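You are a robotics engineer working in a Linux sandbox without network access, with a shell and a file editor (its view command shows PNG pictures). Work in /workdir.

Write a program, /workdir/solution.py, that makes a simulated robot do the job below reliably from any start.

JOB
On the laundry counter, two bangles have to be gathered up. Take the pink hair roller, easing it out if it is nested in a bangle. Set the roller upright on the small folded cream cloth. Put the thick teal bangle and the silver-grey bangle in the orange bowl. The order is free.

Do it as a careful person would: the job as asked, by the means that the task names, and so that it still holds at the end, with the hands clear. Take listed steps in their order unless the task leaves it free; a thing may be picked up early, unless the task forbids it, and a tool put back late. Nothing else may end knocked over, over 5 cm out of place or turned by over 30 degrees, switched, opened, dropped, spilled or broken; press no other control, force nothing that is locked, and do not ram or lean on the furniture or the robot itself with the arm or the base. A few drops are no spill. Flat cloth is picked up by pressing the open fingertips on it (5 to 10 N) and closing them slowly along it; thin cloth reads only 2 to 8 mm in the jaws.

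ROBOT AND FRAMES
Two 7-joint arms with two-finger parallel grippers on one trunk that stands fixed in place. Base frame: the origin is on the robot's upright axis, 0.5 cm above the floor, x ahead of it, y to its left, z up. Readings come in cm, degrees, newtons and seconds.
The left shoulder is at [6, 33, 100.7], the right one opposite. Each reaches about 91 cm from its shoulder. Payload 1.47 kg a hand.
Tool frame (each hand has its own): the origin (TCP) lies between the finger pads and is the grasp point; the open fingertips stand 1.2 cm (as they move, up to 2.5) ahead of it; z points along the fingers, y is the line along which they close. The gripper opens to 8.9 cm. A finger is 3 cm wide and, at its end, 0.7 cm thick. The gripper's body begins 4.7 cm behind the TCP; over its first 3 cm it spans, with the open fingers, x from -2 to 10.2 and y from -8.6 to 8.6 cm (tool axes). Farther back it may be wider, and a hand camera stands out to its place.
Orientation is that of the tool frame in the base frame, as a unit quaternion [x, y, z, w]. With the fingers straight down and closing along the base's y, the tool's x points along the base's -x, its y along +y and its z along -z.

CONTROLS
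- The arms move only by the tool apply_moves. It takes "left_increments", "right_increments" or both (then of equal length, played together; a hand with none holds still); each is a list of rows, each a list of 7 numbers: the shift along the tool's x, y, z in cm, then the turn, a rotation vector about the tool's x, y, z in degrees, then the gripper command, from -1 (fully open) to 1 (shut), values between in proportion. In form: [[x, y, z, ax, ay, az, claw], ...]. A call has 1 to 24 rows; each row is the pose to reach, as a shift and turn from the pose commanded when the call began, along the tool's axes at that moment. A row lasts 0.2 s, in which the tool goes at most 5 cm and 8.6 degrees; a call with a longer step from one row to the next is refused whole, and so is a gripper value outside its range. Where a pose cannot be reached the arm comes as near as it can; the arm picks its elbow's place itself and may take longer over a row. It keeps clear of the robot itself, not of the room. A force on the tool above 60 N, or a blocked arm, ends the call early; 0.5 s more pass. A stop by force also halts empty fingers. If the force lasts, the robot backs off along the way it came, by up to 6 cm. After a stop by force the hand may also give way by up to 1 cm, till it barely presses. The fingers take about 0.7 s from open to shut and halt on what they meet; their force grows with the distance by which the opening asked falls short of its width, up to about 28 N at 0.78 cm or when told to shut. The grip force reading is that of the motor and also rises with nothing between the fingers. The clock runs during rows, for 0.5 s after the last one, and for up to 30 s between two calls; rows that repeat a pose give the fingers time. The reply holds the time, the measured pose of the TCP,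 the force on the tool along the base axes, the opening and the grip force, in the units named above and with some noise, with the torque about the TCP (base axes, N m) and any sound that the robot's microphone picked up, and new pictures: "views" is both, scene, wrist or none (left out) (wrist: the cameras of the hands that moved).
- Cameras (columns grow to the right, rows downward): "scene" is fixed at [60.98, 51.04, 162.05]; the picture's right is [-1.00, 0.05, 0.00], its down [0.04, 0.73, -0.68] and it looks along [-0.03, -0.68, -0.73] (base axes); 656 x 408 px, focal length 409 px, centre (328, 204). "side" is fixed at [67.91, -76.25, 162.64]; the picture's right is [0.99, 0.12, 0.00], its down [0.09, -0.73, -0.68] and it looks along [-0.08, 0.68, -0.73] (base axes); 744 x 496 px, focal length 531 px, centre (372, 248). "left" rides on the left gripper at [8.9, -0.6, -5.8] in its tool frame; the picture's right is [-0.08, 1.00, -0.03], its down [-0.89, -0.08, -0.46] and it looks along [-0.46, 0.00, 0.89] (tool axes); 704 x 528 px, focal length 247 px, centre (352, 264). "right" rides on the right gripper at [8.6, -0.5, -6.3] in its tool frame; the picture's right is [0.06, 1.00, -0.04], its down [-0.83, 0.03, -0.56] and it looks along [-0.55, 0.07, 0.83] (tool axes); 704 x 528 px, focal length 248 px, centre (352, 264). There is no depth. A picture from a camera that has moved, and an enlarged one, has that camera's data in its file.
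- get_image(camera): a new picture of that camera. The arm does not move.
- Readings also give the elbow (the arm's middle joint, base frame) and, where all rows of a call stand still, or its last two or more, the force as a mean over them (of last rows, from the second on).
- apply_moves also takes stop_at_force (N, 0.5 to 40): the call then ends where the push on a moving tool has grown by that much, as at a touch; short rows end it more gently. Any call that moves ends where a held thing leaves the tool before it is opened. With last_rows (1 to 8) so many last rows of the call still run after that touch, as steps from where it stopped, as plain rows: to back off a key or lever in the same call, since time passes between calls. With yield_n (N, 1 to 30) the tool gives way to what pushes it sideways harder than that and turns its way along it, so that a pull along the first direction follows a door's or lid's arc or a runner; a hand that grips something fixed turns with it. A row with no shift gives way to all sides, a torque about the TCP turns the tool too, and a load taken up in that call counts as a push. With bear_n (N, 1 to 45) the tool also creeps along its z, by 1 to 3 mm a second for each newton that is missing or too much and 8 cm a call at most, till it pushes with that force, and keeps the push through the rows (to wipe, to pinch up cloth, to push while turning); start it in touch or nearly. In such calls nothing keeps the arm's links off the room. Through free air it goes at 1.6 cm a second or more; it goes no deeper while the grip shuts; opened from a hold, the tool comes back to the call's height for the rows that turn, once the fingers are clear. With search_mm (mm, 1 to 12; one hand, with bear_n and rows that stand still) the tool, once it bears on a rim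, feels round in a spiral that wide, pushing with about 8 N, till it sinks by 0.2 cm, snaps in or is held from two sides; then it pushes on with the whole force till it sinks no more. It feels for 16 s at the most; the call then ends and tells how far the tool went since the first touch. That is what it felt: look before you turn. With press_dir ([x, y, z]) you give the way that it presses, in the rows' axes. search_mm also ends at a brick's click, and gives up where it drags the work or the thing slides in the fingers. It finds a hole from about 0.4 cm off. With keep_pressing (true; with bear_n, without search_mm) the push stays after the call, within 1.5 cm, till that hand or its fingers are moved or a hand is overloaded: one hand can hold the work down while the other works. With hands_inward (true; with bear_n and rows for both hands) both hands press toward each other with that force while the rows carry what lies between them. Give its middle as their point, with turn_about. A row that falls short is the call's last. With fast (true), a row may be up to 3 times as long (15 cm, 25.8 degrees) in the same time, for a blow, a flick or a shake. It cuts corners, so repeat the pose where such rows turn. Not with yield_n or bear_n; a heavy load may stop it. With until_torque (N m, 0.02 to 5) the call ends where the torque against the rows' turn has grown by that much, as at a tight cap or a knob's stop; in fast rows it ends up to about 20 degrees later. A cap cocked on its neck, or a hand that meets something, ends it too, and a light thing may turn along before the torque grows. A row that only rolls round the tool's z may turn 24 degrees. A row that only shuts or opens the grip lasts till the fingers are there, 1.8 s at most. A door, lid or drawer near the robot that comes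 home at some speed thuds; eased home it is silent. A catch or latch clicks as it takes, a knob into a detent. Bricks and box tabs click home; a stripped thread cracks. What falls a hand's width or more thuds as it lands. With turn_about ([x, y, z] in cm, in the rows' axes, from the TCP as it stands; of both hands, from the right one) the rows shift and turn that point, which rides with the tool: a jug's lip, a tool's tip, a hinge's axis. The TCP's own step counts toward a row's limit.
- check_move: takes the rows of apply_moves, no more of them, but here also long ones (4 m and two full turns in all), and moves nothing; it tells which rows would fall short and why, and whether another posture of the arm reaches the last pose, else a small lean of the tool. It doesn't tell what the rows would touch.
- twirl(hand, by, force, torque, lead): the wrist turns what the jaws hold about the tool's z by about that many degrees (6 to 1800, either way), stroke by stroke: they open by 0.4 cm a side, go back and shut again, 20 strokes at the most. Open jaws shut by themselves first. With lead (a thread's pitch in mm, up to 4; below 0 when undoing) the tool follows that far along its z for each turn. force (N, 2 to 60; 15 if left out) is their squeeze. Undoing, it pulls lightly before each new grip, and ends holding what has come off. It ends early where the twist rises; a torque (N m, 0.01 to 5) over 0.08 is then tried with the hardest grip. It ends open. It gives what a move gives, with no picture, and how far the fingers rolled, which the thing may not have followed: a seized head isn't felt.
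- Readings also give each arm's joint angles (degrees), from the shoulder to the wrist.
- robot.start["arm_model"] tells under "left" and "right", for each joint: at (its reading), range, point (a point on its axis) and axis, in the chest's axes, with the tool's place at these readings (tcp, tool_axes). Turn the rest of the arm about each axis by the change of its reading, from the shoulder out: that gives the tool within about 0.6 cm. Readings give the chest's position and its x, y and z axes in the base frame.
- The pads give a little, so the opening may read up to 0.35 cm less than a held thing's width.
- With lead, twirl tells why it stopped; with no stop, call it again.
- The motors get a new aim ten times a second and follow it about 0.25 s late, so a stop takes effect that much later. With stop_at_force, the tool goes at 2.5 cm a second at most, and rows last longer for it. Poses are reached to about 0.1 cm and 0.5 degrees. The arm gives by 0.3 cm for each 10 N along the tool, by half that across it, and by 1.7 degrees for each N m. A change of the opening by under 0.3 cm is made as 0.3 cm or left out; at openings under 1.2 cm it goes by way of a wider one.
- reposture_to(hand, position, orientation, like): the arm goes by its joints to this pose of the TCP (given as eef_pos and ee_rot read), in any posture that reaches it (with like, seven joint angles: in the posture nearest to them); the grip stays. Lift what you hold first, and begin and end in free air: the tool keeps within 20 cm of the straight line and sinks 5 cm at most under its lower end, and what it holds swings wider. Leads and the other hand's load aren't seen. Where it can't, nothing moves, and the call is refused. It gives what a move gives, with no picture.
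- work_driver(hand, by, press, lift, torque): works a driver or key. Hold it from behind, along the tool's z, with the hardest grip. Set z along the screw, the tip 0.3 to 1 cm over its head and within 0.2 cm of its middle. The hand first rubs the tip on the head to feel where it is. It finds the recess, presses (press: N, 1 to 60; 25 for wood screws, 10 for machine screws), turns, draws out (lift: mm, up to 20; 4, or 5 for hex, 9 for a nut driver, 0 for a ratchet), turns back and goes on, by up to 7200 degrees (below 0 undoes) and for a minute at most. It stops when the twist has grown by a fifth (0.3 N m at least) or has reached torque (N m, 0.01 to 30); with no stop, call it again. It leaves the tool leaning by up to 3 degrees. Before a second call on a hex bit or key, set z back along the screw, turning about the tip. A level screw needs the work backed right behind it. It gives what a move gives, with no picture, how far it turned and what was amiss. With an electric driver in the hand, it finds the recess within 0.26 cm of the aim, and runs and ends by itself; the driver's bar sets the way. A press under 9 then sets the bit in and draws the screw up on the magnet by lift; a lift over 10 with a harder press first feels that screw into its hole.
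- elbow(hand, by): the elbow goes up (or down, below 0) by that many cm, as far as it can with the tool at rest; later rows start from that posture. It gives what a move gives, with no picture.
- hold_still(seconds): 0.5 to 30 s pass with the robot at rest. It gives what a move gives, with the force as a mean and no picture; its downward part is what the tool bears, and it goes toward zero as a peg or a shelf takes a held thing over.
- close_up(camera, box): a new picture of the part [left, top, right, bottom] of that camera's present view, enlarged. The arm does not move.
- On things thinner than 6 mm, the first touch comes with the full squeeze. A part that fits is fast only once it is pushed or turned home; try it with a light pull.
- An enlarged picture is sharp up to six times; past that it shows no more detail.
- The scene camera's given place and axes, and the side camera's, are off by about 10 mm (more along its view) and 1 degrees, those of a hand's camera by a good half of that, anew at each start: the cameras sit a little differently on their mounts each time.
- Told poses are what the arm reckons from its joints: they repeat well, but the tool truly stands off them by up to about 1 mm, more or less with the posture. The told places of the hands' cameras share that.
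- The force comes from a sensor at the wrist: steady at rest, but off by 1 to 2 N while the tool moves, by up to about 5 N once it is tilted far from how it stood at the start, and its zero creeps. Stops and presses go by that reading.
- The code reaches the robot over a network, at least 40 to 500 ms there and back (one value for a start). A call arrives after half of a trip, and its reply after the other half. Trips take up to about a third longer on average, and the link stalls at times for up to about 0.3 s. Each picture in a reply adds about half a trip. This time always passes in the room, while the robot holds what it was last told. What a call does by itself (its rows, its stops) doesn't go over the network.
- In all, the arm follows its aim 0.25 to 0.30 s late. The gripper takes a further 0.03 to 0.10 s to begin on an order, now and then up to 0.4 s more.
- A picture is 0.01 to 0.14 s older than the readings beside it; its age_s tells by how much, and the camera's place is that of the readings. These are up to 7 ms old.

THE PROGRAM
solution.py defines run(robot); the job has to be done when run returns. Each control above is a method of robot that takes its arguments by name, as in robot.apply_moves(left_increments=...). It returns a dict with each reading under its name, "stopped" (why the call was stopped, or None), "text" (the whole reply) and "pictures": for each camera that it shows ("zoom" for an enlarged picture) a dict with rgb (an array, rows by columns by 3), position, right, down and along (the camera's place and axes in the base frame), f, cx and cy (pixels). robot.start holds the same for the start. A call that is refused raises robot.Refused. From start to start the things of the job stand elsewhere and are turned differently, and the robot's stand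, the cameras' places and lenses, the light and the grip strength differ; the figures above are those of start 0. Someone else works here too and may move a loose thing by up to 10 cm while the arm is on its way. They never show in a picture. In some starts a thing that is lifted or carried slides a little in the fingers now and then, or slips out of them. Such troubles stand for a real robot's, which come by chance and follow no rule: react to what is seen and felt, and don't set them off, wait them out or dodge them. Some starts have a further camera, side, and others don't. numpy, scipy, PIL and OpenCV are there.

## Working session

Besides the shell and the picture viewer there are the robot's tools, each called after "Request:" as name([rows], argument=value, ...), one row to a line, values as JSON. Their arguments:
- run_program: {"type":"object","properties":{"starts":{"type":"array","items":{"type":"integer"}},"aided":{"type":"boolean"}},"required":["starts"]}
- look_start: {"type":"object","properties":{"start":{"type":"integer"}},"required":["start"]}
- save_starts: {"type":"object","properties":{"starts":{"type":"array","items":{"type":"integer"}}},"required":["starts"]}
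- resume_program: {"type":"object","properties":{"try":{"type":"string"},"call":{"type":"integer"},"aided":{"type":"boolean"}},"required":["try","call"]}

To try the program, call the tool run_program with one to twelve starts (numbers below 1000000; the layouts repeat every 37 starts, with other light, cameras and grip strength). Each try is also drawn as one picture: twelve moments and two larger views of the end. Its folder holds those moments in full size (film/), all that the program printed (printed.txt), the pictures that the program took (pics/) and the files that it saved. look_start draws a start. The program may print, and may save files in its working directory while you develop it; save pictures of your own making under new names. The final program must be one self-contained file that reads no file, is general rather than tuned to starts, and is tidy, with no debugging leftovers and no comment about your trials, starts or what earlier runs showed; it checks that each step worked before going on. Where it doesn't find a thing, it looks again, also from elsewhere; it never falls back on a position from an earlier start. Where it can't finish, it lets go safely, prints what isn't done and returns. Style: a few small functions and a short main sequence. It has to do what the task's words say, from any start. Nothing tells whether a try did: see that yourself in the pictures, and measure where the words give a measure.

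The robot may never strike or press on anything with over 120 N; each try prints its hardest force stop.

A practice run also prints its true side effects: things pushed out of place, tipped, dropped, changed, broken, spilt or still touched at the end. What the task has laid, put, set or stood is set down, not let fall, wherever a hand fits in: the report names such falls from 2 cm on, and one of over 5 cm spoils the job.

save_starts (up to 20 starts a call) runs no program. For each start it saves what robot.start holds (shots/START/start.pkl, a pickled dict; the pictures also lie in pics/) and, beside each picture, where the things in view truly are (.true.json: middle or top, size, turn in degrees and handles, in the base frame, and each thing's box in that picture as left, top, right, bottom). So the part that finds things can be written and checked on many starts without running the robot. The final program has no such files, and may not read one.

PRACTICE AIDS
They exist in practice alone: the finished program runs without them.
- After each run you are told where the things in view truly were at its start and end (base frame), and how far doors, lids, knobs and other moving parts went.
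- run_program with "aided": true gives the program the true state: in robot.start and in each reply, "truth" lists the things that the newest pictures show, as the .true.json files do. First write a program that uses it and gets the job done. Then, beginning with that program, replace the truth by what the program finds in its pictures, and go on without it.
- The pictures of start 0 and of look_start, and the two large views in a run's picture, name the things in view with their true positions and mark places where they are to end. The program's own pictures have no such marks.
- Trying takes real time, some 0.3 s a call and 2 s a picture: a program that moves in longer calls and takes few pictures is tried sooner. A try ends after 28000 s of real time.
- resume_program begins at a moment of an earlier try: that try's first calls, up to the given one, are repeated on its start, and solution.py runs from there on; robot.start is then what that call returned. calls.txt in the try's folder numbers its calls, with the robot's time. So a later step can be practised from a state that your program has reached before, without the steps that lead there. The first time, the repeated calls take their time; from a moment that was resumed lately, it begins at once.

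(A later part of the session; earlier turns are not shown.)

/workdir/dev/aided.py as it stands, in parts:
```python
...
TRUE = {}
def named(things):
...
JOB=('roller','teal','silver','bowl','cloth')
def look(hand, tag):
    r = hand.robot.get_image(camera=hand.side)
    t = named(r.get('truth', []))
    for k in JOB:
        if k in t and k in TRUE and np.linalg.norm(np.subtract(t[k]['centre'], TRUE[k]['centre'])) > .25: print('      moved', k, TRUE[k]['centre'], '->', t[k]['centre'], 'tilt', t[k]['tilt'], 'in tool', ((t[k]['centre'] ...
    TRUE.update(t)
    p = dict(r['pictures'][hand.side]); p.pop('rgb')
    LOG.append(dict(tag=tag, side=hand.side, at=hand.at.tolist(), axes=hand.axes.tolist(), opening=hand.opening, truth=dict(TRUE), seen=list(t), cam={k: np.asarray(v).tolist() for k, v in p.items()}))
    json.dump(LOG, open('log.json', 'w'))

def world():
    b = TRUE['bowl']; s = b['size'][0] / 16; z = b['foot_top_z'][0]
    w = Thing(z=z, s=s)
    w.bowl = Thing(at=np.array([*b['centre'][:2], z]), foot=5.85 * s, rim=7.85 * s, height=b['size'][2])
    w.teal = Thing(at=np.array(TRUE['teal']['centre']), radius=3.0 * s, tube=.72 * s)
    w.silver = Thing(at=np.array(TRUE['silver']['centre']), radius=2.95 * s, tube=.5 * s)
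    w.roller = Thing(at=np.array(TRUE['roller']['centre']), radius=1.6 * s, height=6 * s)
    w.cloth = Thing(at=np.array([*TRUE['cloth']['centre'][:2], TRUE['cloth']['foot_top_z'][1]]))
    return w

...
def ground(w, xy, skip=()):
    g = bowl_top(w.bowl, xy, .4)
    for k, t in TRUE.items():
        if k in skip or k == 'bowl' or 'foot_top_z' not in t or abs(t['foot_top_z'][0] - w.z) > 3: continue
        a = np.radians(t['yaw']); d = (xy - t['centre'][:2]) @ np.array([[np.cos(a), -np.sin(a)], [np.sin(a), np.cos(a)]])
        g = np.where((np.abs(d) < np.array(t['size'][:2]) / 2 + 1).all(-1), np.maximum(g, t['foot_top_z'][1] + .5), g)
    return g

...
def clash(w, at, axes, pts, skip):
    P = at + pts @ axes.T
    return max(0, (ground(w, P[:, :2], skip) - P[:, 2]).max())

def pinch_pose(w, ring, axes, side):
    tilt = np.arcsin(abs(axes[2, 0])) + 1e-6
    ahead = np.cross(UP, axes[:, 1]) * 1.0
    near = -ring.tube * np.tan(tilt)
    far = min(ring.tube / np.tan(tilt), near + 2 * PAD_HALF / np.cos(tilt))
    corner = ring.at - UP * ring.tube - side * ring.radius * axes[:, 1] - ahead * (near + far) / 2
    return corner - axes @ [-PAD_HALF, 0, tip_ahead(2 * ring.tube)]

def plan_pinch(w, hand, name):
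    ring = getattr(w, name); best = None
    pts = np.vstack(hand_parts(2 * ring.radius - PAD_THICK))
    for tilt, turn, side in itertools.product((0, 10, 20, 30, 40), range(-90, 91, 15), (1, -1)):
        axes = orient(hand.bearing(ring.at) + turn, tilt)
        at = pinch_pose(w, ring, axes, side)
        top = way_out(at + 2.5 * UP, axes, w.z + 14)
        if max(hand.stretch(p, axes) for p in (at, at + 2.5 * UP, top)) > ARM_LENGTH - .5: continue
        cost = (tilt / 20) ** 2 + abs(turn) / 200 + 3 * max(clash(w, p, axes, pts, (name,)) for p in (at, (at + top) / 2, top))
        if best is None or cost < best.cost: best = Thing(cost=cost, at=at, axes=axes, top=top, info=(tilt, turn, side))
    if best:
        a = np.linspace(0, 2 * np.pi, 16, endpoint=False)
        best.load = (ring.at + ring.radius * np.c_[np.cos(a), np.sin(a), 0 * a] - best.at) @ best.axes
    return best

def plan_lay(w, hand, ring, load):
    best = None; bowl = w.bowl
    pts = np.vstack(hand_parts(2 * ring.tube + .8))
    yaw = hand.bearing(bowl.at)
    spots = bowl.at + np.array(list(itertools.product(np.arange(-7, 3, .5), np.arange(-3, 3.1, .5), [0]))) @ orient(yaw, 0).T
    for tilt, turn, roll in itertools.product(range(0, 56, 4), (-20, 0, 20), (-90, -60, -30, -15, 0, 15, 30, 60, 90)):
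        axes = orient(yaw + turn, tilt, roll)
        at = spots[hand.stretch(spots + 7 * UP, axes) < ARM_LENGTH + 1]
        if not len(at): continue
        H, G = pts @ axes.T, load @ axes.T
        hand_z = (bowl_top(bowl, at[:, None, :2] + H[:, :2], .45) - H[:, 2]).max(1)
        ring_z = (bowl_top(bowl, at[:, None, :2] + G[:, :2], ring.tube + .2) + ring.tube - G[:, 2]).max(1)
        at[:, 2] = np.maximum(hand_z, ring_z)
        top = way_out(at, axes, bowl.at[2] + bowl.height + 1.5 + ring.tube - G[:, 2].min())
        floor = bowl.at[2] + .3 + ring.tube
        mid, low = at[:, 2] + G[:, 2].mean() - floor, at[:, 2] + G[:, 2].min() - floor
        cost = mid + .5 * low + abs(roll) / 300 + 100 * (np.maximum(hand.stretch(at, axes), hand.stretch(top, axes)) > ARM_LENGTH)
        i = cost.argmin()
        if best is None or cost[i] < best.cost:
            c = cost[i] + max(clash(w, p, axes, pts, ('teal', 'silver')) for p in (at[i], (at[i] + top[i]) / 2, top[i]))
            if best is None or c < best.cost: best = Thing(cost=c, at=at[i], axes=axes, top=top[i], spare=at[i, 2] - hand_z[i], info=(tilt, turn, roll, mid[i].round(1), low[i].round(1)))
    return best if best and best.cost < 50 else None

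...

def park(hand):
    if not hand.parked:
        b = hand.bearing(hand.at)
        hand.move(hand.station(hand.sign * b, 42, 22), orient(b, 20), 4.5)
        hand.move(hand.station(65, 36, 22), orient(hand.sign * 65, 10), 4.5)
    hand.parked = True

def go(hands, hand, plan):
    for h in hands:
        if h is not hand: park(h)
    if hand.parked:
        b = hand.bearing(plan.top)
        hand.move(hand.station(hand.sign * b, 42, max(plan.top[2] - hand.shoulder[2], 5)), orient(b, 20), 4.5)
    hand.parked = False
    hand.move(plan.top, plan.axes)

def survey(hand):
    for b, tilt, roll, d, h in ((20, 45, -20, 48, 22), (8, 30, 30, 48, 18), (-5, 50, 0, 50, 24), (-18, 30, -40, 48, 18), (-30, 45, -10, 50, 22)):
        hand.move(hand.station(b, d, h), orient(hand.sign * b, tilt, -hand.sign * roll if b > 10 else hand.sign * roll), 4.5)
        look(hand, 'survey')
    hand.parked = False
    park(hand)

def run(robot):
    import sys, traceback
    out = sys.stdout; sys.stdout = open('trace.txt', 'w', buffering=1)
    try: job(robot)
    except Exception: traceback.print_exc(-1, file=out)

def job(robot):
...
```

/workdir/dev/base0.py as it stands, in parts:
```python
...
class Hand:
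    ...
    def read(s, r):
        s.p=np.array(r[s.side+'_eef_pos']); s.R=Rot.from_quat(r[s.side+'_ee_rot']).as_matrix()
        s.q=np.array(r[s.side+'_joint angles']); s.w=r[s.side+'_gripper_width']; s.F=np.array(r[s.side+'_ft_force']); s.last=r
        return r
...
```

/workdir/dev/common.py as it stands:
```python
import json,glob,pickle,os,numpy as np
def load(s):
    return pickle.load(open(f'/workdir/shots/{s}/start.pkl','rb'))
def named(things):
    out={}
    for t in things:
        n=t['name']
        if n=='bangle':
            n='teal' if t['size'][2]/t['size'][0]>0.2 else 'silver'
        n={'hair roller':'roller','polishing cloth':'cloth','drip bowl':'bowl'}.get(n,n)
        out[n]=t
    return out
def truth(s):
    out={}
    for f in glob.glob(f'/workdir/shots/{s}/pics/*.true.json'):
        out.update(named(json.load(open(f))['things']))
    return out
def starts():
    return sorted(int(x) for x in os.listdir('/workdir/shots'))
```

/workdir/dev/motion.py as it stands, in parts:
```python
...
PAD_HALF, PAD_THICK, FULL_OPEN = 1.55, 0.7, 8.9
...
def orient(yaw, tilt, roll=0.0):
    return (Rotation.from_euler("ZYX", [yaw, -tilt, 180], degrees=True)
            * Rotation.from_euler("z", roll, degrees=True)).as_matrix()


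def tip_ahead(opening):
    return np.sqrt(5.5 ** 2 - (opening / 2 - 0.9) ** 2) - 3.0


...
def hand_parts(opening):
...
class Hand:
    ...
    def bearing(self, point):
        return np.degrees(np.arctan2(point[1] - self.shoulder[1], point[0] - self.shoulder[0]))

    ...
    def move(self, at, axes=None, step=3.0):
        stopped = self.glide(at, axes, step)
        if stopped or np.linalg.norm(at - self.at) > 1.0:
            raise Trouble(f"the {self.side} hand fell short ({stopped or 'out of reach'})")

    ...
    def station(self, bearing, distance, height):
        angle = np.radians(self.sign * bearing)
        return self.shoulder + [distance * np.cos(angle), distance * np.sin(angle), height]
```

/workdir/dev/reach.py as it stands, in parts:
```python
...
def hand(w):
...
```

View /workdir/dev/m1.jpg

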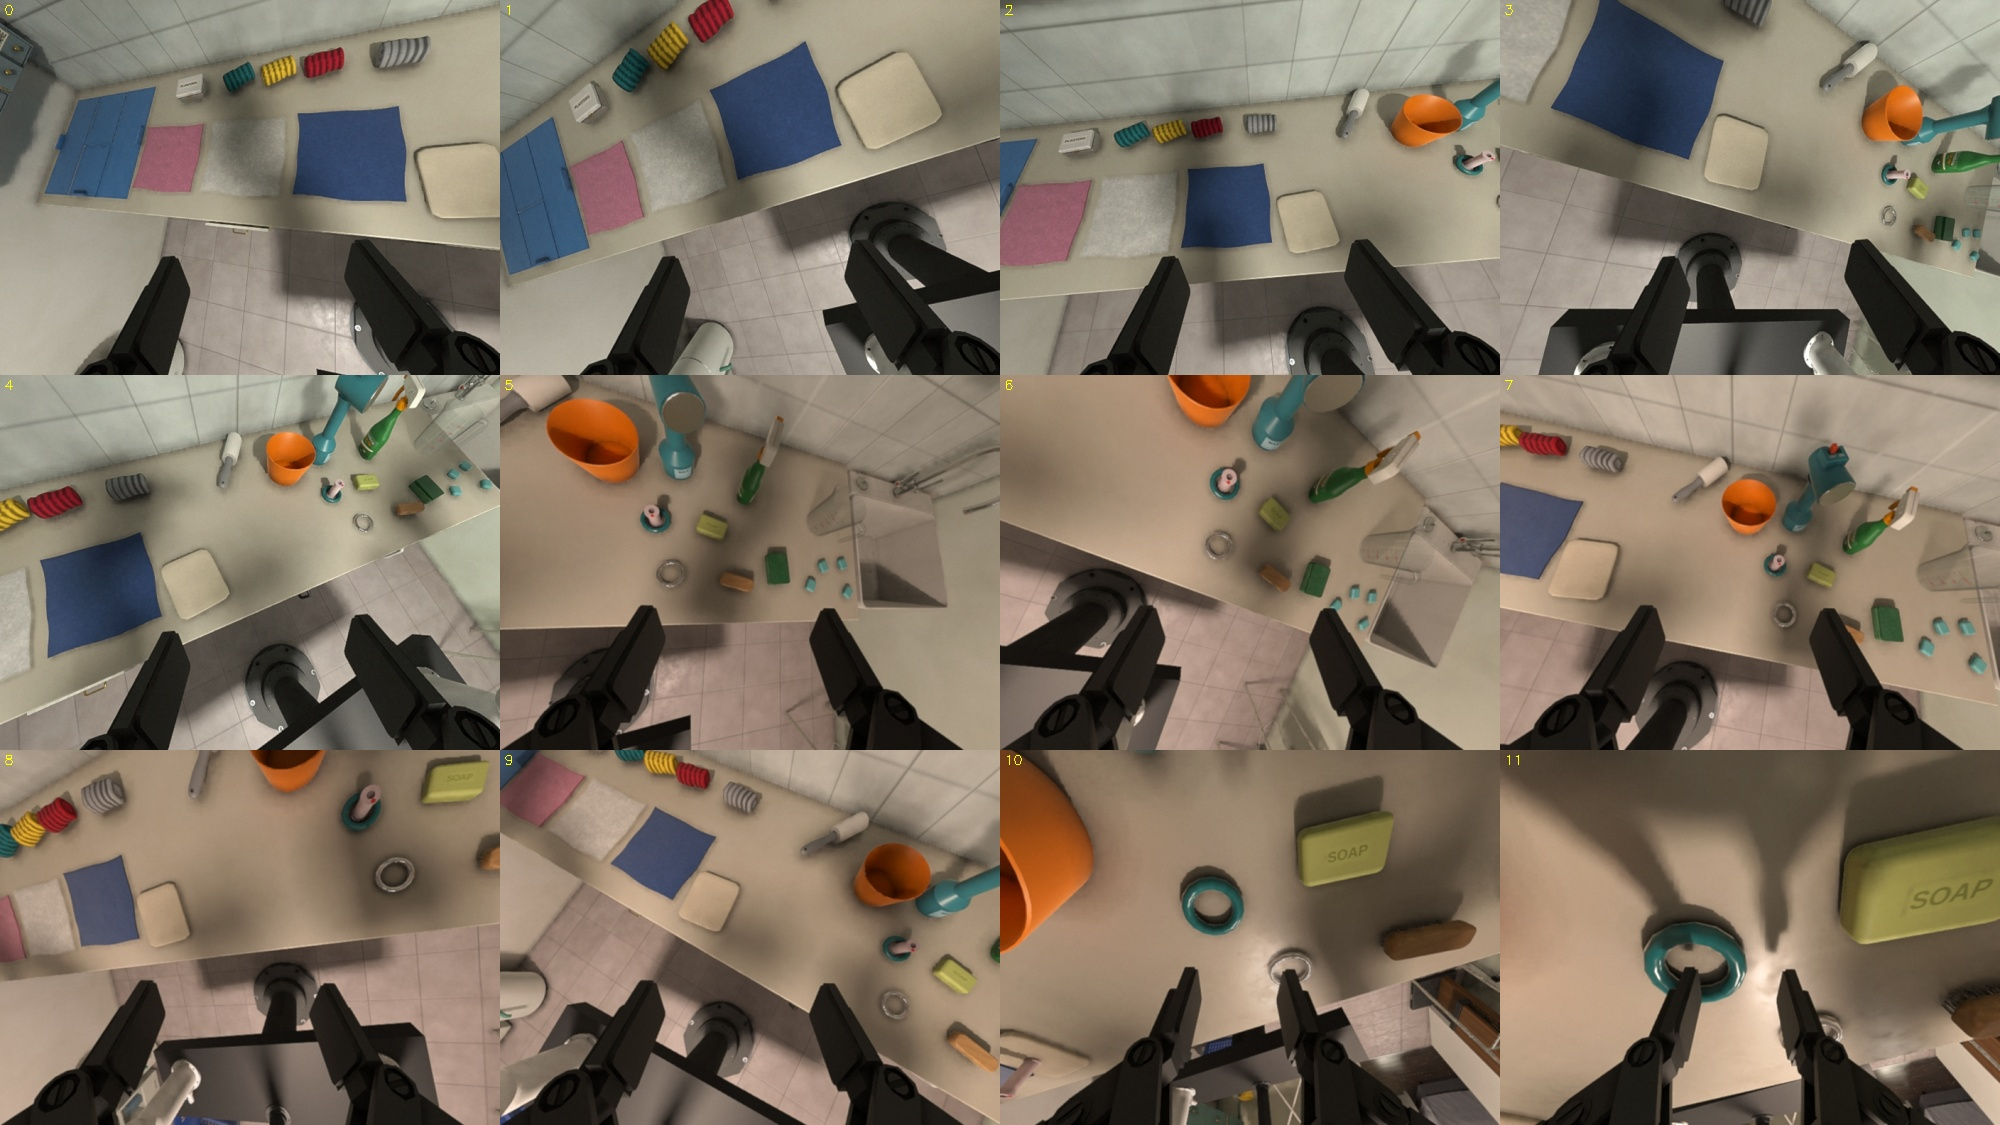

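```bash
cd /workdir/dev; cat > data.py <<'E'
import json,glob,cv2,numpy as np,os
def load_run(d):
    L=json.load(open(d+'/log.json'))
    f=[x for x in sorted(glob.glob(d+'/pics/*.png')) if not os.path.basename(x).startswith('000')]
    for e,x in zip(L,f):
        e['file']=x; e['at']=np.array(e['at']); e['axes']=np.array(e['axes'])
        e['cam']={k:np.array(v) if isinstance(v,list) else v for k,v in e['cam'].items()}
    return L[:len(f)]
def pic(e):
    return dict(e['cam'],rgb=cv2.imread(e['file'])[...,::-1].copy())
E
cat > calib0.py <<'E'
from data import *
from motion import *
from common import load,starts
import sys,time
M=[]
for s in starts():
    d=load(s)
    for side in('left','right'):
        R=Rotation.from_quat(d[side+'_ee_rot']).as_matrix(); c=d['pictures'][side]
        M.append([*((c['position']-d[side+'_eef_pos'])@R),*(c['along']@R),(c['right']@R)[0]])
print(np.min(M,0).round(2),np.max(M,0).round(2))
def calibrate(es):
    sift=cv2.SIFT_create(contrastThreshold=0.008,enable_precise_upscale=True); F=[]
    for e in es:
        p=pic(e); g=cv2.cvtColor(p['rgb'],cv2.COLOR_RGB2GRAY)
        k,d=sift.detectAndCompute(g,None)
        uv=np.array([x.pt for x in k])+.5
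        F.append((np.c_[(uv-[p['cx'],p['cy']])/p['f'],np.ones(len(uv))],d,np.c_[p['right'],p['down'],p['along']],p['position'],np.array([x.size for x in k])))
    I=[];J=[];A=[];B=[];S=[]
    for i,j in itertools.combinations(range(len(F)),2):
        for m,n in cv2.BFMatcher().knnMatch(F[i][1],F[j][1],k=2):
            a,b=F[i][0][m.queryIdx],F[j][0][m.trainIdx]
            if m.distance<.8*n.distance and np.linalg.norm(a-b)>.02: I.append(i);J.append(j);A.append(a);B.append(b);S.append(max(F[i][4][m.queryIdx],F[j][4][m.trainIdx]))
    A=np.array(A);B=np.array(B);S=np.array(S);Rs=np.array([f[2] for f in F]);Ps=np.array([f[3] for f in F])
    def res(v):
        R=Rs@Rotation.from_rotvec(v[:3],degrees=True).as_matrix(); P=Ps+Rs@v[3:]
        a=np.einsum('nij,nj->ni',R[I],A); b=np.einsum('nij,nj->ni',R[J],B); t=P[J]-P[I]
        la=np.einsum('nij,ni->nj',R[I],np.cross(t,b)); lb=np.einsum('nij,ni->nj',R[J],np.cross(t,a))
        return p['f']*(la*A).sum(1)/np.sqrt((la[:,:2]**2+lb[:,:2]**2).sum(1))
    v=np.zeros(6)
    for gate in(12,4,1.5):
        ok=np.abs(res(v))<gate
        o=least_squares(lambda v:np.r_[res(v)[ok],v*.1],v,loss='cauchy',f_scale=gate/5); v=o.x
    r=res(v)[ok]; sd=np.sqrt(np.diag(np.linalg.inv(o.jac.T@o.jac)))*1.48*np.median(abs(r))
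    return v,ok.sum(),len(ok),np.median(abs(r)),sd
for d in sorted(glob.glob('../runs/005*')):
    L=load_run(d)
    for side in('left','right'):
        es=[e for e in L if e['tag']=='survey' and e['side']==side]; t=time.time()
        v,n,N,m,sd=calibrate(es); print(d,side,v.round(2),n,N,m.round(2),sd.round(2),round(time.time()-t,1))
        es=[e for e in L if e['side']==side and e['tag'] in('survey','roller','cloth','teal','silver','silver_done')]
        if len(es)>5: v,n,N,m,sd=calibrate(es); print('      all views       ',side,v.round(2),n,N,m.round(2),sd.round(2))
E
python3 calib0.py
```

```text
[ 8.34 -0.61 -6.38 -0.59 -0.07  0.81 -0.12] [ 9.62  0.84 -5.64 -0.44  0.07  0.9   0.11]
../runs/005_start0 left [ 0.02 -0.59  0.61  0.13  0.41  0.82] 411 1409 0.37 [0.1  0.04 0.03 0.04 0.12 0.1 ] 1.6
../runs/005_start0 right [ 0.74  0.23 -0.29  0.26 -0.46  0.56] 406 1514 0.29 [0.05 0.02 0.03 0.04 0.07 0.05] 1.6
      all views        right [ 0.66  0.25 -0.27  0.22 -0.52  0.62] 518 5245 0.32 [0.04 0.02 0.03 0.04 0.07 0.05]
../runs/005_start22 left [-0.1  -0.18  0.09 -0.69 -0.42  1.51] 600 1702 0.23 [0.04 0.02 0.02 0.03 0.05 0.04] 1.4
      all views        left [-0.13 -0.19  0.08 -0.68 -0.45  1.53] 655 2855 0.24 [0.04 0.02 0.02 0.04 0.05 0.04]
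../runs/005_start22 right [ 0.4   0.64 -0.19  0.2  -0.42  0.17] 398 1196 0.28 [0.05 0.03 0.03 0.06 0.07 0.07] 1.2
      all views        right [ 0.34  0.67 -0.18  0.15 -0.51  0.22] 448 2681 0.31 [0.03 0.02 0.03 0.04 0.04 0.07]
../runs/005_start3 left [-0.17  0.2   0.02 -0.16 -0.25  0.33] 280 1208 0.33 [0.09 0.04 0.04 0.07 0.1  0.11] 1.2
      all views        left [ 0.04  0.18 -0.04 -0.11  0.4   0.35] 473 4815 0.34 [0.06 0.03 0.03 0.05 0.06 0.05]
../runs/005_start3 right [ 0.65 -0.03 -0.03 -0.24  0.06 -0.46] 816 2113 0.28 [0.04 0.02 0.02 0.04 0.07 0.06] 1.8
```

```bash
cd /workdir/dev; python3 - <<'E'
s=open('aided.py').read()
s=s.replace("""    for k in JOB:
        if k in t and k in TRUE and np.linalg.norm(np.subtract(t[k]['centre'], TRUE[k]['centre'])) > .25: print('      moved', k, TRUE[k]['centre'], '->', t[k]['centre'], 'tilt', t[k]['tilt'], 'in tool', ((t[k]['centre']-hand.at)@hand.axes).round(2))
""","    print('  look', tag)\n")
s=s.replace("def world():","""LAST = {}
_note = Hand.note
def note(self, reply):
    r = _note(self, reply)
    for k, t in named(reply.get('truth', [])).items():
        if 'tilt' not in t or 'socks' in k or 'pod' in k or k == 'flannel': continue
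        c = np.array(t['centre']); rel = (c - self.at) @ self.axes
        if k in LAST and (np.linalg.norm(c - LAST[k][0]) > .25) and np.linalg.norm(rel - LAST[k][1]) > .25:
            print('      moved', k, LAST[k][0], '->', c, 'tilt', t['tilt'], 'in tool', LAST[k][1].round(1), '->', rel.round(1))
        LAST[k] = c, rel
    return r
Hand.note = note

def world():""")
s=s.replace("""    hand.parked = False
    hand.move(plan.top, plan.axes)
""","""    hand.parked = False
    w = world(); pts = np.vstack(hand_parts(max(hand.opening, hand.asked))); routes = []
    def pulled(p, limit):
        d = (p - hand.shoulder) * [1, 1, 0]; return p - d * max(0, 1 - limit / np.linalg.norm(d))
    for limit in (99, 76, 70, 64, 58, 52):
        way = [(hand.at, hand.axes), (pulled(hand.at, limit), hand.axes), (pulled(plan.top, limit), plan.axes), (plan.top, plan.axes)]
        c = 0
        for (a, A), (b, B) in zip(way, way[1:]):
            turn = Rotation.from_matrix(A.T @ B).as_rotvec()
            for k in np.linspace(0, 1, 15): c = max(c, clash(w, a + k * (b - a), A @ Rotation.from_rotvec(turn * k).as_matrix(), pts, JOB))
        routes.append((c + (99 - limit) / 200, limit, way))
    c, limit, way = min(routes, key=lambda r: r[0])
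    if c: print('route', c, limit)
    for p, A in way[1:]:
        if np.linalg.norm(p - hand.at) > .4 or np.abs(A - hand.axes).max() > .02: hand.move(p, A)
""")
s=s.replace("""((20, 45, -20, 48, 22), (8, 30, 30, 48, 18), (-5, 50, 0, 50, 24), (-18, 30, -40, 48, 18), (-30, 45, -10, 50, 22)):
        hand.move(hand.station(b, d, h), orient(hand.sign * b, tilt, -hand.sign * roll if b > 10 else hand.sign * roll), 4.5)""",
"""((20, 58, 10, 50, 25), (5, 20, 60, 46, 20), (-5, 62, 0, 52, 26), (-20, 35, -55, 48, 20), (-32, 56, 0, 54, 24)):
        hand.move(hand.station(b, d, h), orient(hand.sign * b, tilt, hand.sign * roll), 4.5)""")
s=s.replace("side * ring.radius * axes[:, 1]","side * (ring.radius - .33) * axes[:, 1]").replace("2 * ring.radius - PAD_THICK","2 * (ring.radius - .33) - PAD_THICK").replace("2 * ring.tube + .8","2 * ring.tube + 1.2").replace("tip_ahead(2 * ring.tube)","2.5")
s=s.replace("/ 2 + 1).all(-1)","/ 2 + (2 if t['size'][2] > 12 else 1)).all(-1)")
s=s.replace("    park(hand)\n\ndef run","    park(hand)\n\ndef run")
s=s.rstrip()
assert s.endswith("park(hand)")
s=s[:-len("park(hand)")]+"b = hand.bearing(hand.at); hand.move(hand.station(hand.sign * b, np.linalg.norm((w.bowl.at - hand.shoulder)[:2]) - 14, w.z + 20 - hand.shoulder[2]), orient(b, 50)); look(hand, 'end')\n"
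open('aided.py','w').write(s)
E
cat motion.py aided.py > ../solution.py
cat > brief.sh <<'E'
for d in "$@"; do echo "== $d"; cat $d/printed.txt | tail -1 | cut -c1-200; python3 - $d <<'P'
import sys,re
last='';prev=''
for l in open(sys.argv[1]+'/trace.txt'):
    l=l.rstrip()
    if l.startswith('  look'): last=l[7:]
    elif re.match(r'    [lr] t',l):
        prev=re.sub(r' q \[.*el \[[^]]*\]','',l).strip()
        if '{' in l or ('stopped' in l and 'as much as' not in l): print('  !',last,prev[:220])
    elif 'moved' in l:
        v=[list(map(float,x.split())) for x in re.findall(r'\[([^]]*)\]',l)]
        d=sum((a-b)**2 for a,b in zip(v[0],v[1]))**.5
        if last.endswith('_low') and l.split()[1]!='bowl' and d<6: print('    laid',l.split()[1],'drop %.1f'%(v[0][2]-v[1][2]))
        elif not(last.endswith('_near') and d<.8): print('  ',last,'|',prev[2:48],'|',re.sub(' +',' ',l.strip())[6:])
    elif l.startswith('route'): print(l)
P
done
E
```

```text
(no output)
```

Request:
run_program(starts=[37,1,2,4,5,6,7,8,9,16,18,34], aided=true)

```text
start 37: the program ran to its end; ended at 151 s after 87 calls; force stops 0; side effects: none; picture: runs/006_start37/film.png
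truly, at the start (base frame, cm): hair roller middle [72.5, -38.5, 86.8], turned -171.0 degrees; polishing cloth middle [65.2, 13.9, 84.5], turned -89.0 degrees; bangle middle [72.5, -38.5, 84.6], turned -171.0 degrees; drip bowl middle [87.6, -28.5, 88.3], turned 8.0 degrees; bangle middle [58.7, -41.9, 84.4], turned 110.0 degrees
truly, at the end (base frame, cm): hair roller middle [65.2, 13.9, 88.0], turned -113.0 degrees; polishing cloth middle [65.2, 13.9, 84.5], turned -89.0 degrees; bangle middle [88.2, -28.0, 85.0], turned -93.0 degrees; drip bowl middle [87.6, -28.5, 88.3], turned 8.0 degrees; bangle middle [86.9, -30.2, 85.8], turned 98.0 degrees; hand steamer steam switch middle [89.0, -43.0, 110.4], slid to 0.0 (shut 0.0, open 1.3); hand steamer middle [87.6, -44.2, 96.8], turned -70.0 degrees; bar of laundry soap middle [71.0, -52.3, 85.3], turned -110.0 degrees; lint roller middle [97.0, -11.7, 86.4], turned -38.0 degrees; stain spray middle [83.6, -63.1, 94.7], turned 162.0 degrees; stain spray trigger middle [86.4, -64.0, 101.2], turned to -0.0 degrees (shut 0.0, open 20.0); stain brush middle [55.7, -58.5, 85.6], turned -108.0 degrees; stain powder tub middle [95.2, -22.7, 137.9], turned -90.0 degrees; laundry pod tub middle [93.2, -44.1, 137.4], turned -89.0 degrees
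truly, parts that move: hand steamer steam switch slides from 0 (shut) to 13 (open) mm: 0 at the start, 0 to 0 on the way, 0 at the end; stain spray trigger turns from 0 (shut) to 20 (open) degrees: -0 at the start, -0 to -0 on the way, -0 at the end

start 1: the program ran to its end; ended at 155 s after 87 calls; force stops 0; side effects: none; picture: runs/006_start1/film.png
truly, at the start (base frame, cm): hair roller middle [64.5, -13.1, 98.7], turned 14.0 degrees; polishing cloth middle [82.2, 19.1, 96.2], turned -84.0 degrees; bangle middle [65.2, -12.9, 96.4], turned 22.0 degrees; drip bowl middle [81.5, -22.5, 100.4], turned -67.0 degrees; bangle middle [64.7, -39.1, 96.0], turned 43.0 degrees; tumble dryer program dial middle [53.8, -3.5, 84.4], turned to -0.0 degrees (shut 0.0, open 315.0)
truly, at the end (base frame, cm): hair roller middle [82.2, 19.0, 100.0], turned 39.0 degrees; polishing cloth middle [82.2, 19.1, 96.2], turned -84.0 degrees; bangle middle [82.3, -24.0, 96.7], turned -24.0 degrees; drip bowl middle [81.5, -22.5, 100.4], turned -67.0 degrees; bangle middle [83.0, -20.3, 97.4], turned 18.0 degrees; lint roller middle [100.5, -20.4, 98.3], turned -98.0 degrees; stain brush middle [65.7, -56.2, 97.3], turned -99.0 degrees; bar of laundry soap middle [81.3, -62.3, 97.0], turned -131.0 degrees
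truly, parts that move: tumble dryer program dial turns from 0 (shut) to 315 (open) degrees: -0 at the start, -0 to -0 on the way, -0 at the end; tumble dryer water tank slides from 0 (shut) to 216 (open) mm: 0 at the start, 0 to 0 on the way, 0 at the end; washing machine soap drawer slides from 0 (shut) to 216 (open) mm: 0 at the start, 0 to 0 on the way, 0 at the end

start 2: the program ran to its end; ended at 175 s after 87 calls; force stops 0; side effects: none; picture: runs/006_start2/film.png
truly, at the start (base frame, cm): hair roller middle [58.5, -26.7, 97.1], turned -18.0 degrees; polishing cloth middle [83.6, 10.1, 94.6], turned 70.0 degrees; bangle middle [58.4, -27.3, 94.7], turned -15.0 degrees; drip bowl middle [77.2, -27.7, 98.8], turned -104.0 degrees; bangle middle [60.5, -39.0, 94.5], turned -78.0 degrees
truly, at the end (base frame, cm): hair roller middle [83.7, 10.1, 98.4], turned 15.0 degrees; polishing cloth middle [83.6, 10.1, 94.6], turned 70.0 degrees; bangle middle [78.8, -29.0, 95.1], turned -26.0 degrees; drip bowl middle [77.2, -27.7, 98.8], turned -104.0 degrees; bangle middle [75.6, -26.4, 95.8], turned -58.0 degrees; hand steamer middle [93.8, -38.8, 108.2], turned -76.0 degrees; stain brush middle [55.9, -57.2, 95.8], turned -53.0 degrees; hand steamer steam switch middle [95.4, -37.6, 123.3], slid to 0.0 (shut 0.0, open 1.5); bar of laundry soap middle [79.1, -60.0, 95.4], turned -75.0 degrees; tumble dryer program dial middle [54.9, -2.0, 82.9], turned to -0.0 degrees (shut 0.0, open 315.0)
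truly, parts that move: tumble dryer water tank slides from 0 (shut) to 213 (open) mm: 0 at the start, 0 to 0 on the way, 0 at the end; tumble dryer program dial turns from 0 (shut) to 315 (open) degrees: -0 at the start, -0 to -0 on the way, -0 at the end; stain spray trigger turns from 0 (shut) to 20 (open) degrees: -0 at the start, -0 to -0 on the way, -0 at the end; hand steamer steam switch slides from 0 (shut) to 15 (open) mm: 0 at the start, 0 to 0 on the way, 0 at the end; washing machine soap drawer slides from 0 (shut) to 213 (open) mm: 0 at the start, 0 to 0 on the way, 0 at the end

start 4: the program ran to its end; ended at 151 s after 87 calls; force stops 0; side effects: none; picture: runs/006_start4/film.png
truly, at the start (base frame, cm): hair roller middle [67.0, 2.8, 93.7], turned 73.0 degrees; polishing cloth middle [63.6, 24.3, 91.2], turned -171.0 degrees; bangle middle [66.6, 2.4, 91.3], turned 77.0 degrees; drip bowl middle [76.5, -28.7, 95.3], turned 81.0 degrees; bangle middle [59.6, -35.6, 91.1], turned 120.0 degrees; tumble dryer program dial middle [55.5, 0.1, 79.9], turned to -0.0 degrees (shut 0.0, open 315.0)
truly, at the end (base frame, cm): hair roller middle [63.7, 24.3, 95.0], turned 91.0 degrees; polishing cloth middle [63.5, 24.3, 91.2], turned -171.0 degrees; bangle middle [75.6, -30.0, 91.8], turned 21.0 degrees; drip bowl middle [76.5, -28.7, 95.3], turned 81.0 degrees; bangle middle [74.8, -27.6, 92.7], turned 160.0 degrees; stain brush middle [72.3, -53.6, 92.4], turned -38.0 degrees; hand steamer middle [99.1, -26.7, 104.5], turned -89.0 degrees; hand steamer steam switch middle [100.9, -26.0, 119.3], slid to 0.0 (shut 0.0, open 1.5); bar of laundry soap middle [90.6, -53.7, 92.1], turned -63.0 degrees
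truly, parts that move: tumble dryer program dial turns from 0 (shut) to 315 (open) degrees: -0 at the start, -0 to -0 on the way, -0 at the end; tumble dryer water tank slides from 0 (shut) to 208 (open) mm: 0 at the start, 0 to 0 on the way, 0 at the end; hand steamer steam switch slides from 0 (shut) to 15 (open) mm: 0 at the start, 0 to 0 on the way, 0 at the end; stain spray trigger turns from 0 (shut) to 20 (open) degrees: -0 at the start, -0 to -0 on the way, -0 at the end

start 5: the program ran to its end; ended at 159 s after 87 calls; force stops 0; side effects: none; picture: runs/006_start5/film.png
truly, at the start (base frame, cm): hair roller middle [58.9, 8.1, 83.1], turned -45.0 degrees; polishing cloth middle [68.5, 26.8, 80.8], turned -13.0 degrees; bangle middle [58.9, 8.1, 80.9], turned -45.0 degrees; drip bowl middle [73.3, 1.3, 84.5], turned -88.0 degrees; bangle middle [69.3, -22.6, 80.8], turned -43.0 degrees
truly, at the end (base frame, cm): hair roller middle [68.5, 26.9, 84.2], turned -25.0 degrees; polishing cloth middle [68.5, 26.8, 80.8], turned -13.0 degrees; bangle middle [74.2, 0.2, 81.3], turned -66.0 degrees; drip bowl middle [73.3, 1.3, 84.5], turned -88.0 degrees; bangle middle [71.9, 1.1, 82.1], turned -77.0 degrees; hand steamer middle [101.1, -11.9, 92.7], turned -70.0 degrees
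truly, parts that move: laundry chest duster drawer slides from 0 (shut) to 363 (open) mm: 25.2 at the start, 25.2 to 25.2 on the way, 25.2 at the end

start 6: the program ran to its end; ended at 153 s after 84 calls; force stops 0; side effects: none; picture: runs/006_start6/film.png
truly, at the start (base frame, cm): hair roller middle [68.7, -12.6, 85.0], turned -92.0 degrees; polishing cloth middle [65.4, 10.0, 82.7], turned -20.0 degrees; bangle middle [68.7, -12.6, 82.8], turned -92.0 degrees; drip bowl middle [91.1, -14.3, 86.4], turned 13.0 degrees; bangle middle [62.6, -35.0, 82.7], turned -13.0 degrees
truly, at the end (base frame, cm): hair roller middle [65.4, 10.0, 86.1], turned -74.0 degrees; polishing cloth middle [65.4, 10.0, 82.7], turned -20.0 degrees; bangle middle [92.2, -12.9, 83.2], turned -112.0 degrees; drip bowl middle [91.2, -14.3, 86.4], turned 13.0 degrees; bangle middle [93.5, -13.6, 84.3], turned 7.0 degrees; hand steamer middle [94.5, -32.2, 94.7], turned -118.0 degrees; hand steamer steam switch middle [96.3, -32.4, 108.0], slid to 0.0 (shut 0.0, open 1.3); bar of laundry soap middle [85.4, -42.2, 83.5], turned -96.0 degrees; lint roller middle [97.4, 4.5, 84.6], turned -46.0 degrees; stain powder tub middle [95.0, -5.6, 134.8], turned -80.0 degrees; laundry pod tub middle [96.4, -26.6, 134.3], turned -80.0 degrees; stain brush middle [66.6, -50.8, 83.8], turned -132.0 degrees; stain spray middle [94.2, -52.8, 92.7], turned 168.0 degrees; stain spray trigger middle [97.0, -53.4, 99.0], turned to -0.0 degrees (shut 0.0, open 20.0)
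truly, parts that move: hand steamer steam switch slides from 0 (shut) to 13 (open) mm: 0 at the start, 0 to 0 on the way, 0 at the end; stain spray trigger turns from 0 (shut) to 20 (open) degrees: -0 at the start, -0 to -0 on the way, -0 at the end

start 7: the program ran to its end; ended at 153 s after 87 calls; force stops 0; side effects: none; picture: runs/006_start7/film.png
truly, at the start (base frame, cm): hair roller middle [63.5, 8.6, 94.1], turned -89.0 degrees; polishing cloth middle [78.8, 31.4, 91.6], turned -42.0 degrees; bangle middle [64.0, 8.7, 91.7], turned -83.0 degrees; drip bowl middle [83.7, -13.6, 95.7], turned -163.0 degrees; bangle middle [79.0, -30.1, 91.5], turned 169.0 degrees
truly, at the end (base frame, cm): hair roller middle [78.9, 31.5, 95.3], turned -65.0 degrees; polishing cloth middle [78.8, 31.4, 91.6], turned -42.0 degrees; bangle middle [83.6, -14.3, 92.1], turned -110.0 degrees; drip bowl middle [83.7, -13.6, 95.7], turned -163.0 degrees; bangle middle [83.2, -13.4, 93.3], turned 179.0 degrees; stain brush middle [69.9, -42.3, 92.7], turned -32.0 degrees; hand steamer middle [106.2, -29.9, 104.9], turned -96.0 degrees; bar of laundry soap middle [88.7, -47.6, 92.4], turned -106.0 degrees; hand steamer steam switch middle [108.1, -29.4, 119.6], slid to 0.0 (shut 0.0, open 1.5); tumble dryer program dial middle [53.8, 6.9, 80.2], turned to -0.0 degrees (shut 0.0, open 315.0); stain spray middle [99.1, -49.8, 102.6], turned 171.0 degrees
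truly, parts that move: tumble dryer water tank slides from 0 (shut) to 208 (open) mm: 0 at the start, 0 to 0 on the way, 0 at the end; tumble dryer program dial turns from 0 (shut) to 315 (open) degrees: -0 at the start, -0 to -0 on the way, -0 at the end; hand steamer steam switch slides from 0 (shut) to 15 (open) mm: 0 at the start, 0 to 0 on the way, 0 at the end; stain spray trigger turns from 0 (shut) to 20 (open) degrees: -0 at the start, -0 to -0 on the way, -0 at the end

start 8: the program ran to its end; ended at 164 s after 87 calls; force stops 0; side effects: none; picture: runs/006_start8/film.png
truly, at the start (base frame, cm): hair roller middle [65.2, -19.5, 86.9], turned -65.0 degrees; polishing cloth middle [67.7, 27.7, 84.7], turned 129.0 degrees; bangle middle [65.2, -19.5, 84.7], turned -65.0 degrees; drip bowl middle [85.0, -25.6, 88.4], turned 101.0 degrees; bangle middle [80.3, -9.4, 84.6], turned 93.0 degrees
truly, at the end (base frame, cm): hair roller middle [67.7, 27.7, 88.1], turned -29.0 degrees; polishing cloth middle [67.7, 27.7, 84.7], turned 129.0 degrees; bangle middle [85.7, -24.7, 85.1], turned -131.0 degrees; drip bowl middle [85.0, -25.6, 88.4], turned 101.0 degrees; bangle middle [84.4, -26.0, 86.2], turned 28.0 degrees; stain brush middle [63.8, -40.6, 85.7], turned -129.0 degrees; bar of laundry soap middle [79.6, -43.6, 85.4], turned -107.0 degrees; hand steamer middle [101.0, -28.7, 96.9], turned -123.0 degrees; hand steamer steam switch middle [102.8, -29.0, 110.4], slid to 0.0 (shut 0.0, open 1.3); washing machine soap drawer middle [68.9, -38.2, 73.5], slid to 0.0 (shut 0.0, open 19.1); tumble dryer power button middle [57.8, -9.6, 72.7], slid to -0.0 (shut 0.0, open 0.2); stain spray middle [101.5, -48.5, 94.8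], turned 131.0 degrees; sponge middle [63.6, -59.5, 85.6]; lint roller middle [97.5, 2.0, 86.5], turned -85.0 degrees; laundry pod tub middle [101.4, -23.9, 137.3], turned -81.0 degrees
truly, parts that move: tumble dryer program dial turns from 0 (shut) to 315 (open) degrees: -0 at the start, -0 to -0 on the way, -0 at the end; tumble dryer power button slides from 0 (shut) to 2 (open) mm: -0 at the start, -0 to -0 on the way, -0 at the end; tumble dryer water tank slides from 0 (shut) to 191 (open) mm: 0 at the start, 0 to 0 on the way, 0 at the end; washing machine soap drawer slides from 0 (shut) to 191 (open) mm: 0 at the start, 0 to 0 on the way, 0 at the end; hand steamer steam switch slides from 0 (shut) to 13 (open) mm: 0 at the start, 0 to 0 on the way, 0 at the end

start 9: the program ran to its end; ended at 161 s after 87 calls; force stops 0; side effects: none; picture: runs/006_start9/film.png
truly, at the start (base frame, cm): hair roller middle [61.6, 3.5, 88.3], turned -1.0 degrees; polishing cloth middle [61.7, 15.9, 86.0], turned -72.0 degrees; bangle middle [61.6, 3.5, 86.1], turned -1.0 degrees; drip bowl middle [81.2, -14.3, 89.8], turned 24.0 degrees; bangle middle [79.5, -36.2, 85.9], turned -143.0 degrees
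truly, at the end (base frame, cm): hair roller middle [61.7, 15.8, 89.4], turned 10.0 degrees; polishing cloth middle [61.7, 15.9, 86.0], turned -72.0 degrees; bangle middle [81.9, -13.0, 86.5], turned -14.0 degrees; drip bowl middle [81.3, -14.4, 89.8], turned 24.0 degrees; bangle middle [81.7, -16.4, 87.1], turned -134.0 degrees; lint roller middle [93.9, 0.9, 87.9], turned -84.0 degrees; hand steamer middle [100.2, -37.0, 98.3], turned -34.0 degrees; bar of laundry soap middle [84.1, -47.4, 86.7], turned -137.0 degrees; stain brush middle [62.0, -51.9, 87.0], turned -82.0 degrees
truly, parts that move: stain spray trigger turns from 0 (shut) to 20 (open) degrees: -0 at the start, -0 to -0 on the way, -0 at the end

start 16: the program ran to its end; ended at 63 s after 32 calls; force stops 0; side effects: drip bowl is still touched; picture: runs/006_start16/film.png
truly, at the start (base frame, cm): hair roller middle [89.1, 15.1, 83.5], turned -151.0 degrees; polishing cloth middle [75.3, 26.1, 81.3], turned 96.0 degrees; bangle middle [89.1, 15.1, 81.4], turned -151.0 degrees; drip bowl middle [82.4, 5.0, 84.9], turned 107.0 degrees; bangle middle [71.4, -21.2, 81.2], turned 171.0 degrees
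truly, at the end (base frame, cm): hair roller middle [89.1, 15.1, 83.5], turned -151.0 degrees; polishing cloth middle [75.3, 26.1, 81.3], turned 96.0 degrees; bangle middle [89.1, 15.1, 81.4], turned -151.0 degrees; drip bowl middle [82.9, 5.3, 85.6], turned 107.0 degrees; bangle middle [71.4, -21.2, 81.2], turned 171.0 degrees; lint roller middle [97.2, 24.2, 83.1], turned -89.0 degrees; hand steamer middle [100.1, -8.0, 93.2], turned -32.0 degrees; pair of sports socks middle [98.2, 42.6, 83.1], turned -123.0 degrees; hand steamer steam switch middle [100.4, -6.3, 106.3], slid to 0.0 (shut 0.0, open 1.3); tumble dryer water tank middle [64.2, 22.5, 70.4], slid to 0.0 (shut 0.0, open 18.5); tumble dryer program dial middle [57.9, 5.0, 71.1], turned to -0.0 degrees (shut 0.0, open 315.0); pair of sports socks middle [94.2, 53.2, 83.1], turned -113.0 degrees; flannel middle [71.7, 51.0, 81.0], its own corners [[83.3, 64.3, 81.0], [59.3, 62.8, 81.0], [60.5, 38.5, 81.0], [84.6, 40.0, 81.0]], 100% lying open
truly, parts that move: hand steamer steam switch slides from 0 (shut) to 13 (open) mm: 0 at the start, 0 to 0 on the way, 0 at the end; tumble dryer water tank slides from 0 (shut) to 185 (open) mm: 0 at the start, 0 to 0 on the way, 0 at the end; tumble dryer program dial turns from 0 (shut) to 315 (open) degrees: -0 at the start, -0 to -0 on the way, -0 at the end
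Traceback (most recent call last):
  File "solution.py", line 91, in move
    raise Trouble(f"the {self.side} hand fell short ({stopped or 'out of reach'})")
<run_path>.Trouble: the left hand fell short (out of reach)

start 18: the program ran to its end; ended at 142 s after 84 calls; force stops 0; side effects: none; picture: runs/006_start18/film.png
truly, at the start (base frame, cm): hair roller middle [61.3, 70.2, 88.6], turned 39.0 degrees; polishing cloth middle [33.5, 55.2, 86.3], turned -86.0 degrees; bangle middle [61.3, 70.2, 86.4], turned 39.0 degrees; drip bowl middle [73.1, 47.2, 90.1], turned 149.0 degrees; bangle middle [59.4, 14.3, 86.2], turned -160.0 degrees
truly, at the end (base frame, cm): hair roller middle [33.6, 55.2, 89.8], turned 44.0 degrees; polishing cloth middle [33.5, 55.2, 86.3], turned -86.0 degrees; bangle middle [72.2, 45.9, 86.8], turned -62.0 degrees; drip bowl middle [73.1, 47.2, 90.1], turned 149.0 degrees; bangle middle [71.3, 46.2, 87.9], turned 155.0 degrees; hand steamer middle [90.0, 54.8, 98.6], turned -61.0 degrees; hand steamer steam switch middle [91.2, 56.2, 112.3], slid to 0.0 (shut 0.0, open 1.3); bar of laundry soap middle [81.5, 22.0, 87.1], turned -80.0 degrees; stain brush middle [73.2, 12.7, 87.4], turned -12.0 degrees; lint roller middle [63.8, 81.1, 88.2], turned -32.0 degrees; stain powder tub middle [74.5, 60.9, 139.9], turned -42.0 degrees; laundry pod tub middle [89.1, 45.0, 139.4], turned -41.0 degrees; tumble dryer water tank middle [29.4, 56.5, 75.0], slid to 0.0 (shut 0.0, open 19.3)
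truly, parts that move: hand steamer steam switch slides from 0 (shut) to 13 (open) mm: 0 at the start, 0 to 0 on the way, 0 at the end; tumble dryer water tank slides from 0 (shut) to 193 (open) mm: 0 at the start, 0 to 0 on the way, 0 at the end; tumble dryer program dial turns from 0 (shut) to 315 (open) degrees: -0 at the start, -0 to -0 on the way, -0 at the end; stain spray trigger turns from 0 (shut) to 20 (open) degrees: -0 at the start, -0 to -0 on the way, -0 at the end

start 34: the program ran to its end; ended at 183 s after 84 calls; force stops 0; side effects: none; picture: runs/006_start34/film.png
truly, at the start (base frame, cm): hair roller middle [80.3, -30.8, 96.1], turned -102.0 degrees; polishing cloth middle [65.9, 8.6, 93.6], turned 59.0 degrees; bangle middle [79.9, -30.9, 93.7], turned -96.0 degrees; drip bowl middle [90.2, -15.4, 97.7], turned 145.0 degrees; bangle middle [46.3, -33.2, 93.4], turned 92.0 degrees; tumble dryer program dial middle [49.8, -5.5, 82.1], turned to -0.0 degrees (shut 0.0, open 315.0)
truly, at the end (base frame, cm): hair roller middle [65.9, 8.6, 97.3], turned -69.0 degrees; polishing cloth middle [65.9, 8.5, 93.6], turned 58.0 degrees; bangle middle [89.5, -14.6, 94.1], turned -78.0 degrees; drip bowl middle [90.2, -15.4, 97.7], turned 145.0 degrees; bangle middle [92.1, -13.5, 95.0], turned 116.0 degrees; hand steamer middle [97.2, -36.5, 107.0], turned -145.0 degrees; hand steamer steam switch middle [98.9, -37.6, 121.9], slid to 0.0 (shut 0.0, open 1.5); lint roller middle [103.3, 7.8, 95.6], turned -109.0 degrees; bar of laundry soap middle [75.6, -53.2, 94.4], turned -109.0 degrees
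truly, parts that move: tumble dryer program dial turns from 0 (shut) to 315 (open) degrees: -0 at the start, -0 to -0 on the way, -0 at the end; tumble dryer water tank slides from 0 (shut) to 210 (open) mm: 0 at the start, 0 to 0 on the way, 0 at the end; hand steamer steam switch slides from 0 (shut) to 15 (open) mm: 0 at the start, 0 to 0 on the way, 0 at the end; stain spray trigger turns from 0 (shut) to 20 (open) degrees: -0 at the start, -0 to -0 on the way, -0 at the end
```

```bash
cd /workdir; bash dev/brief.sh runs/006* | grep -v '^$' | cut -c1-220; sed -n '/^roller/,$p' runs/006_start16/trace.txt | cut -c1-170
```

```text
== runs/006_start1
    laid teal drop 1.6
    laid teal drop 0.0
    laid silver drop 1.8
    laid silver drop 0.1
== runs/006_start16
<run_path>.Trouble: the left hand fell short (out of reach)
   roller_near | t 63.2 [89.28 15.7  88.44] w 5.96 gf 0.0 F [1. | bowl [82.4 5. 84.9] -> [82.9 5.3 85.6] tilt 7 in tool [-7.8 9.7 -0.6] -> [-7.1 9.9 -2.9]
== runs/006_start18
    laid teal drop 0.4
== runs/006_start2
    laid teal drop 0.9
    laid silver drop 0.4
== runs/006_start34
    laid teal drop 3.3
    laid teal drop 0.0
    laid silver drop 3.2
== runs/006_start37
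route 0.145 70
route 0.205 58
    laid teal drop 1.3
    laid silver drop 1.3
    laid silver drop 0.2
== runs/006_start4
   roller_held | t 63.5 [ 61.4   24.62 107.1 ] w 3.23 gf 27.2 F | roller [ 65.1 3.7 104.6] -> [ 61.8 24.6 104.3] tilt 0 in tool [-0.8 0. 2.3] -> [-1.1 -0. 2.6]
    laid teal drop 0.3
    laid silver drop 0.6
== runs/006_start5
    laid teal drop 0.6
   bowl | t 151.3 [73.02  2.87 84.63] w 1.56 gf 19.2 F [ | silver [71.9 0.9 84.4] -> [72.2 1. 82.4] tilt 11 in tool [0.1 2.5 2.1] -> [0.1 2.4 1.9]
    laid silver drop 0.2
== runs/006_start6
    laid teal drop 3.7
    laid silver drop 2.7
== runs/006_start7
   roller_near | t 60.9 [ 61.11   9.61 107.53] w 3.23 gf 27.2 F | roller [63.6 8.6 96.4] -> [ 61.5 9.5 104.5] tilt 1 in tool [-1. 0. 2.4] -> [-1.2 -0. 2.8]
   roller_held | t 63.6 [ 76.62  31.39 107.39] w 3.23 gf 27.8 F | roller [ 61.5 9.5 104.5] -> [ 77. 31.5 104.1] tilt 1 in tool [-1.2 -0. 2.8] -> [-1.3 -0.1 3. ]
   teal_near | t 101.6 [62.12 10.82 96.19] w 1.61 gf 27.6 F [ | teal [64.1 8.8 91.8] -> [63.9 8.4 93.7] tilt 7 in tool [-0.4 2.8 2.3] -> [-0.8 3. 2.4]
    laid teal drop 0.8
   bowl | t 146.1 [ 83.68 -15.65  95.89] w 1.03 gf 22.1  | teal [ 83.2 -14.2 92.1] -> [ 83.6 -14.3 92.1] tilt 0 in tool [-1.9 -2.8 6. ] -> [-1. -2.1 3.2]
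   bowl | t 146.1 [ 83.68 -15.65  95.89] w 1.03 gf 22.1  | silver [ 82.6 -13.4 95.6] -> [ 83.2 -13.4 93.3] tilt 2 in tool [-0.7 -2.9 2.6] -> [-0.5 -2.8 1.9]
== runs/006_start8
    laid teal drop 1.2
== runs/006_start9
    laid teal drop 0.9
    laid silver drop 0.9
roller left 14.34840338765566 (45, 15) (45, 0)
    l t 54.7 [ 46.82  23.74 105.65] w 6.0 gf 0.1 F [0.0, -0.2, 0.0] q [-18 -30  25 134  18  55 -14] el [ -3  28 128]  
    l t 59.1 [84.9  14.81 97.22] w 6.0 gf 0.2 F [0.1, 0.1, -0.3] q [  1  48  21  67 -51  31  49] el [ 31  31 117]  
  look roller
    l t 61.1 [87.9  14.99 90.01] w 6.0 gf 0.0 F [0.0, 0.4, -0.6] q [  4  60  17  56 -52  28  49] el [ 34  29 111]  
  look roller_near
    l t 63.2 [89.28 15.7  88.44] w 5.96 gf 0.0 F [1.2, 7.2, 22.0] q [  4  65  17  51 -51  26  49] el [ 34  29 109]  
      moved bowl [82.4  5.  84.9] -> [82.9  5.3 85.6] tilt 7 in tool [-7.8  9.7 -0.6] -> [-7.1  9.9 -2.9]
```

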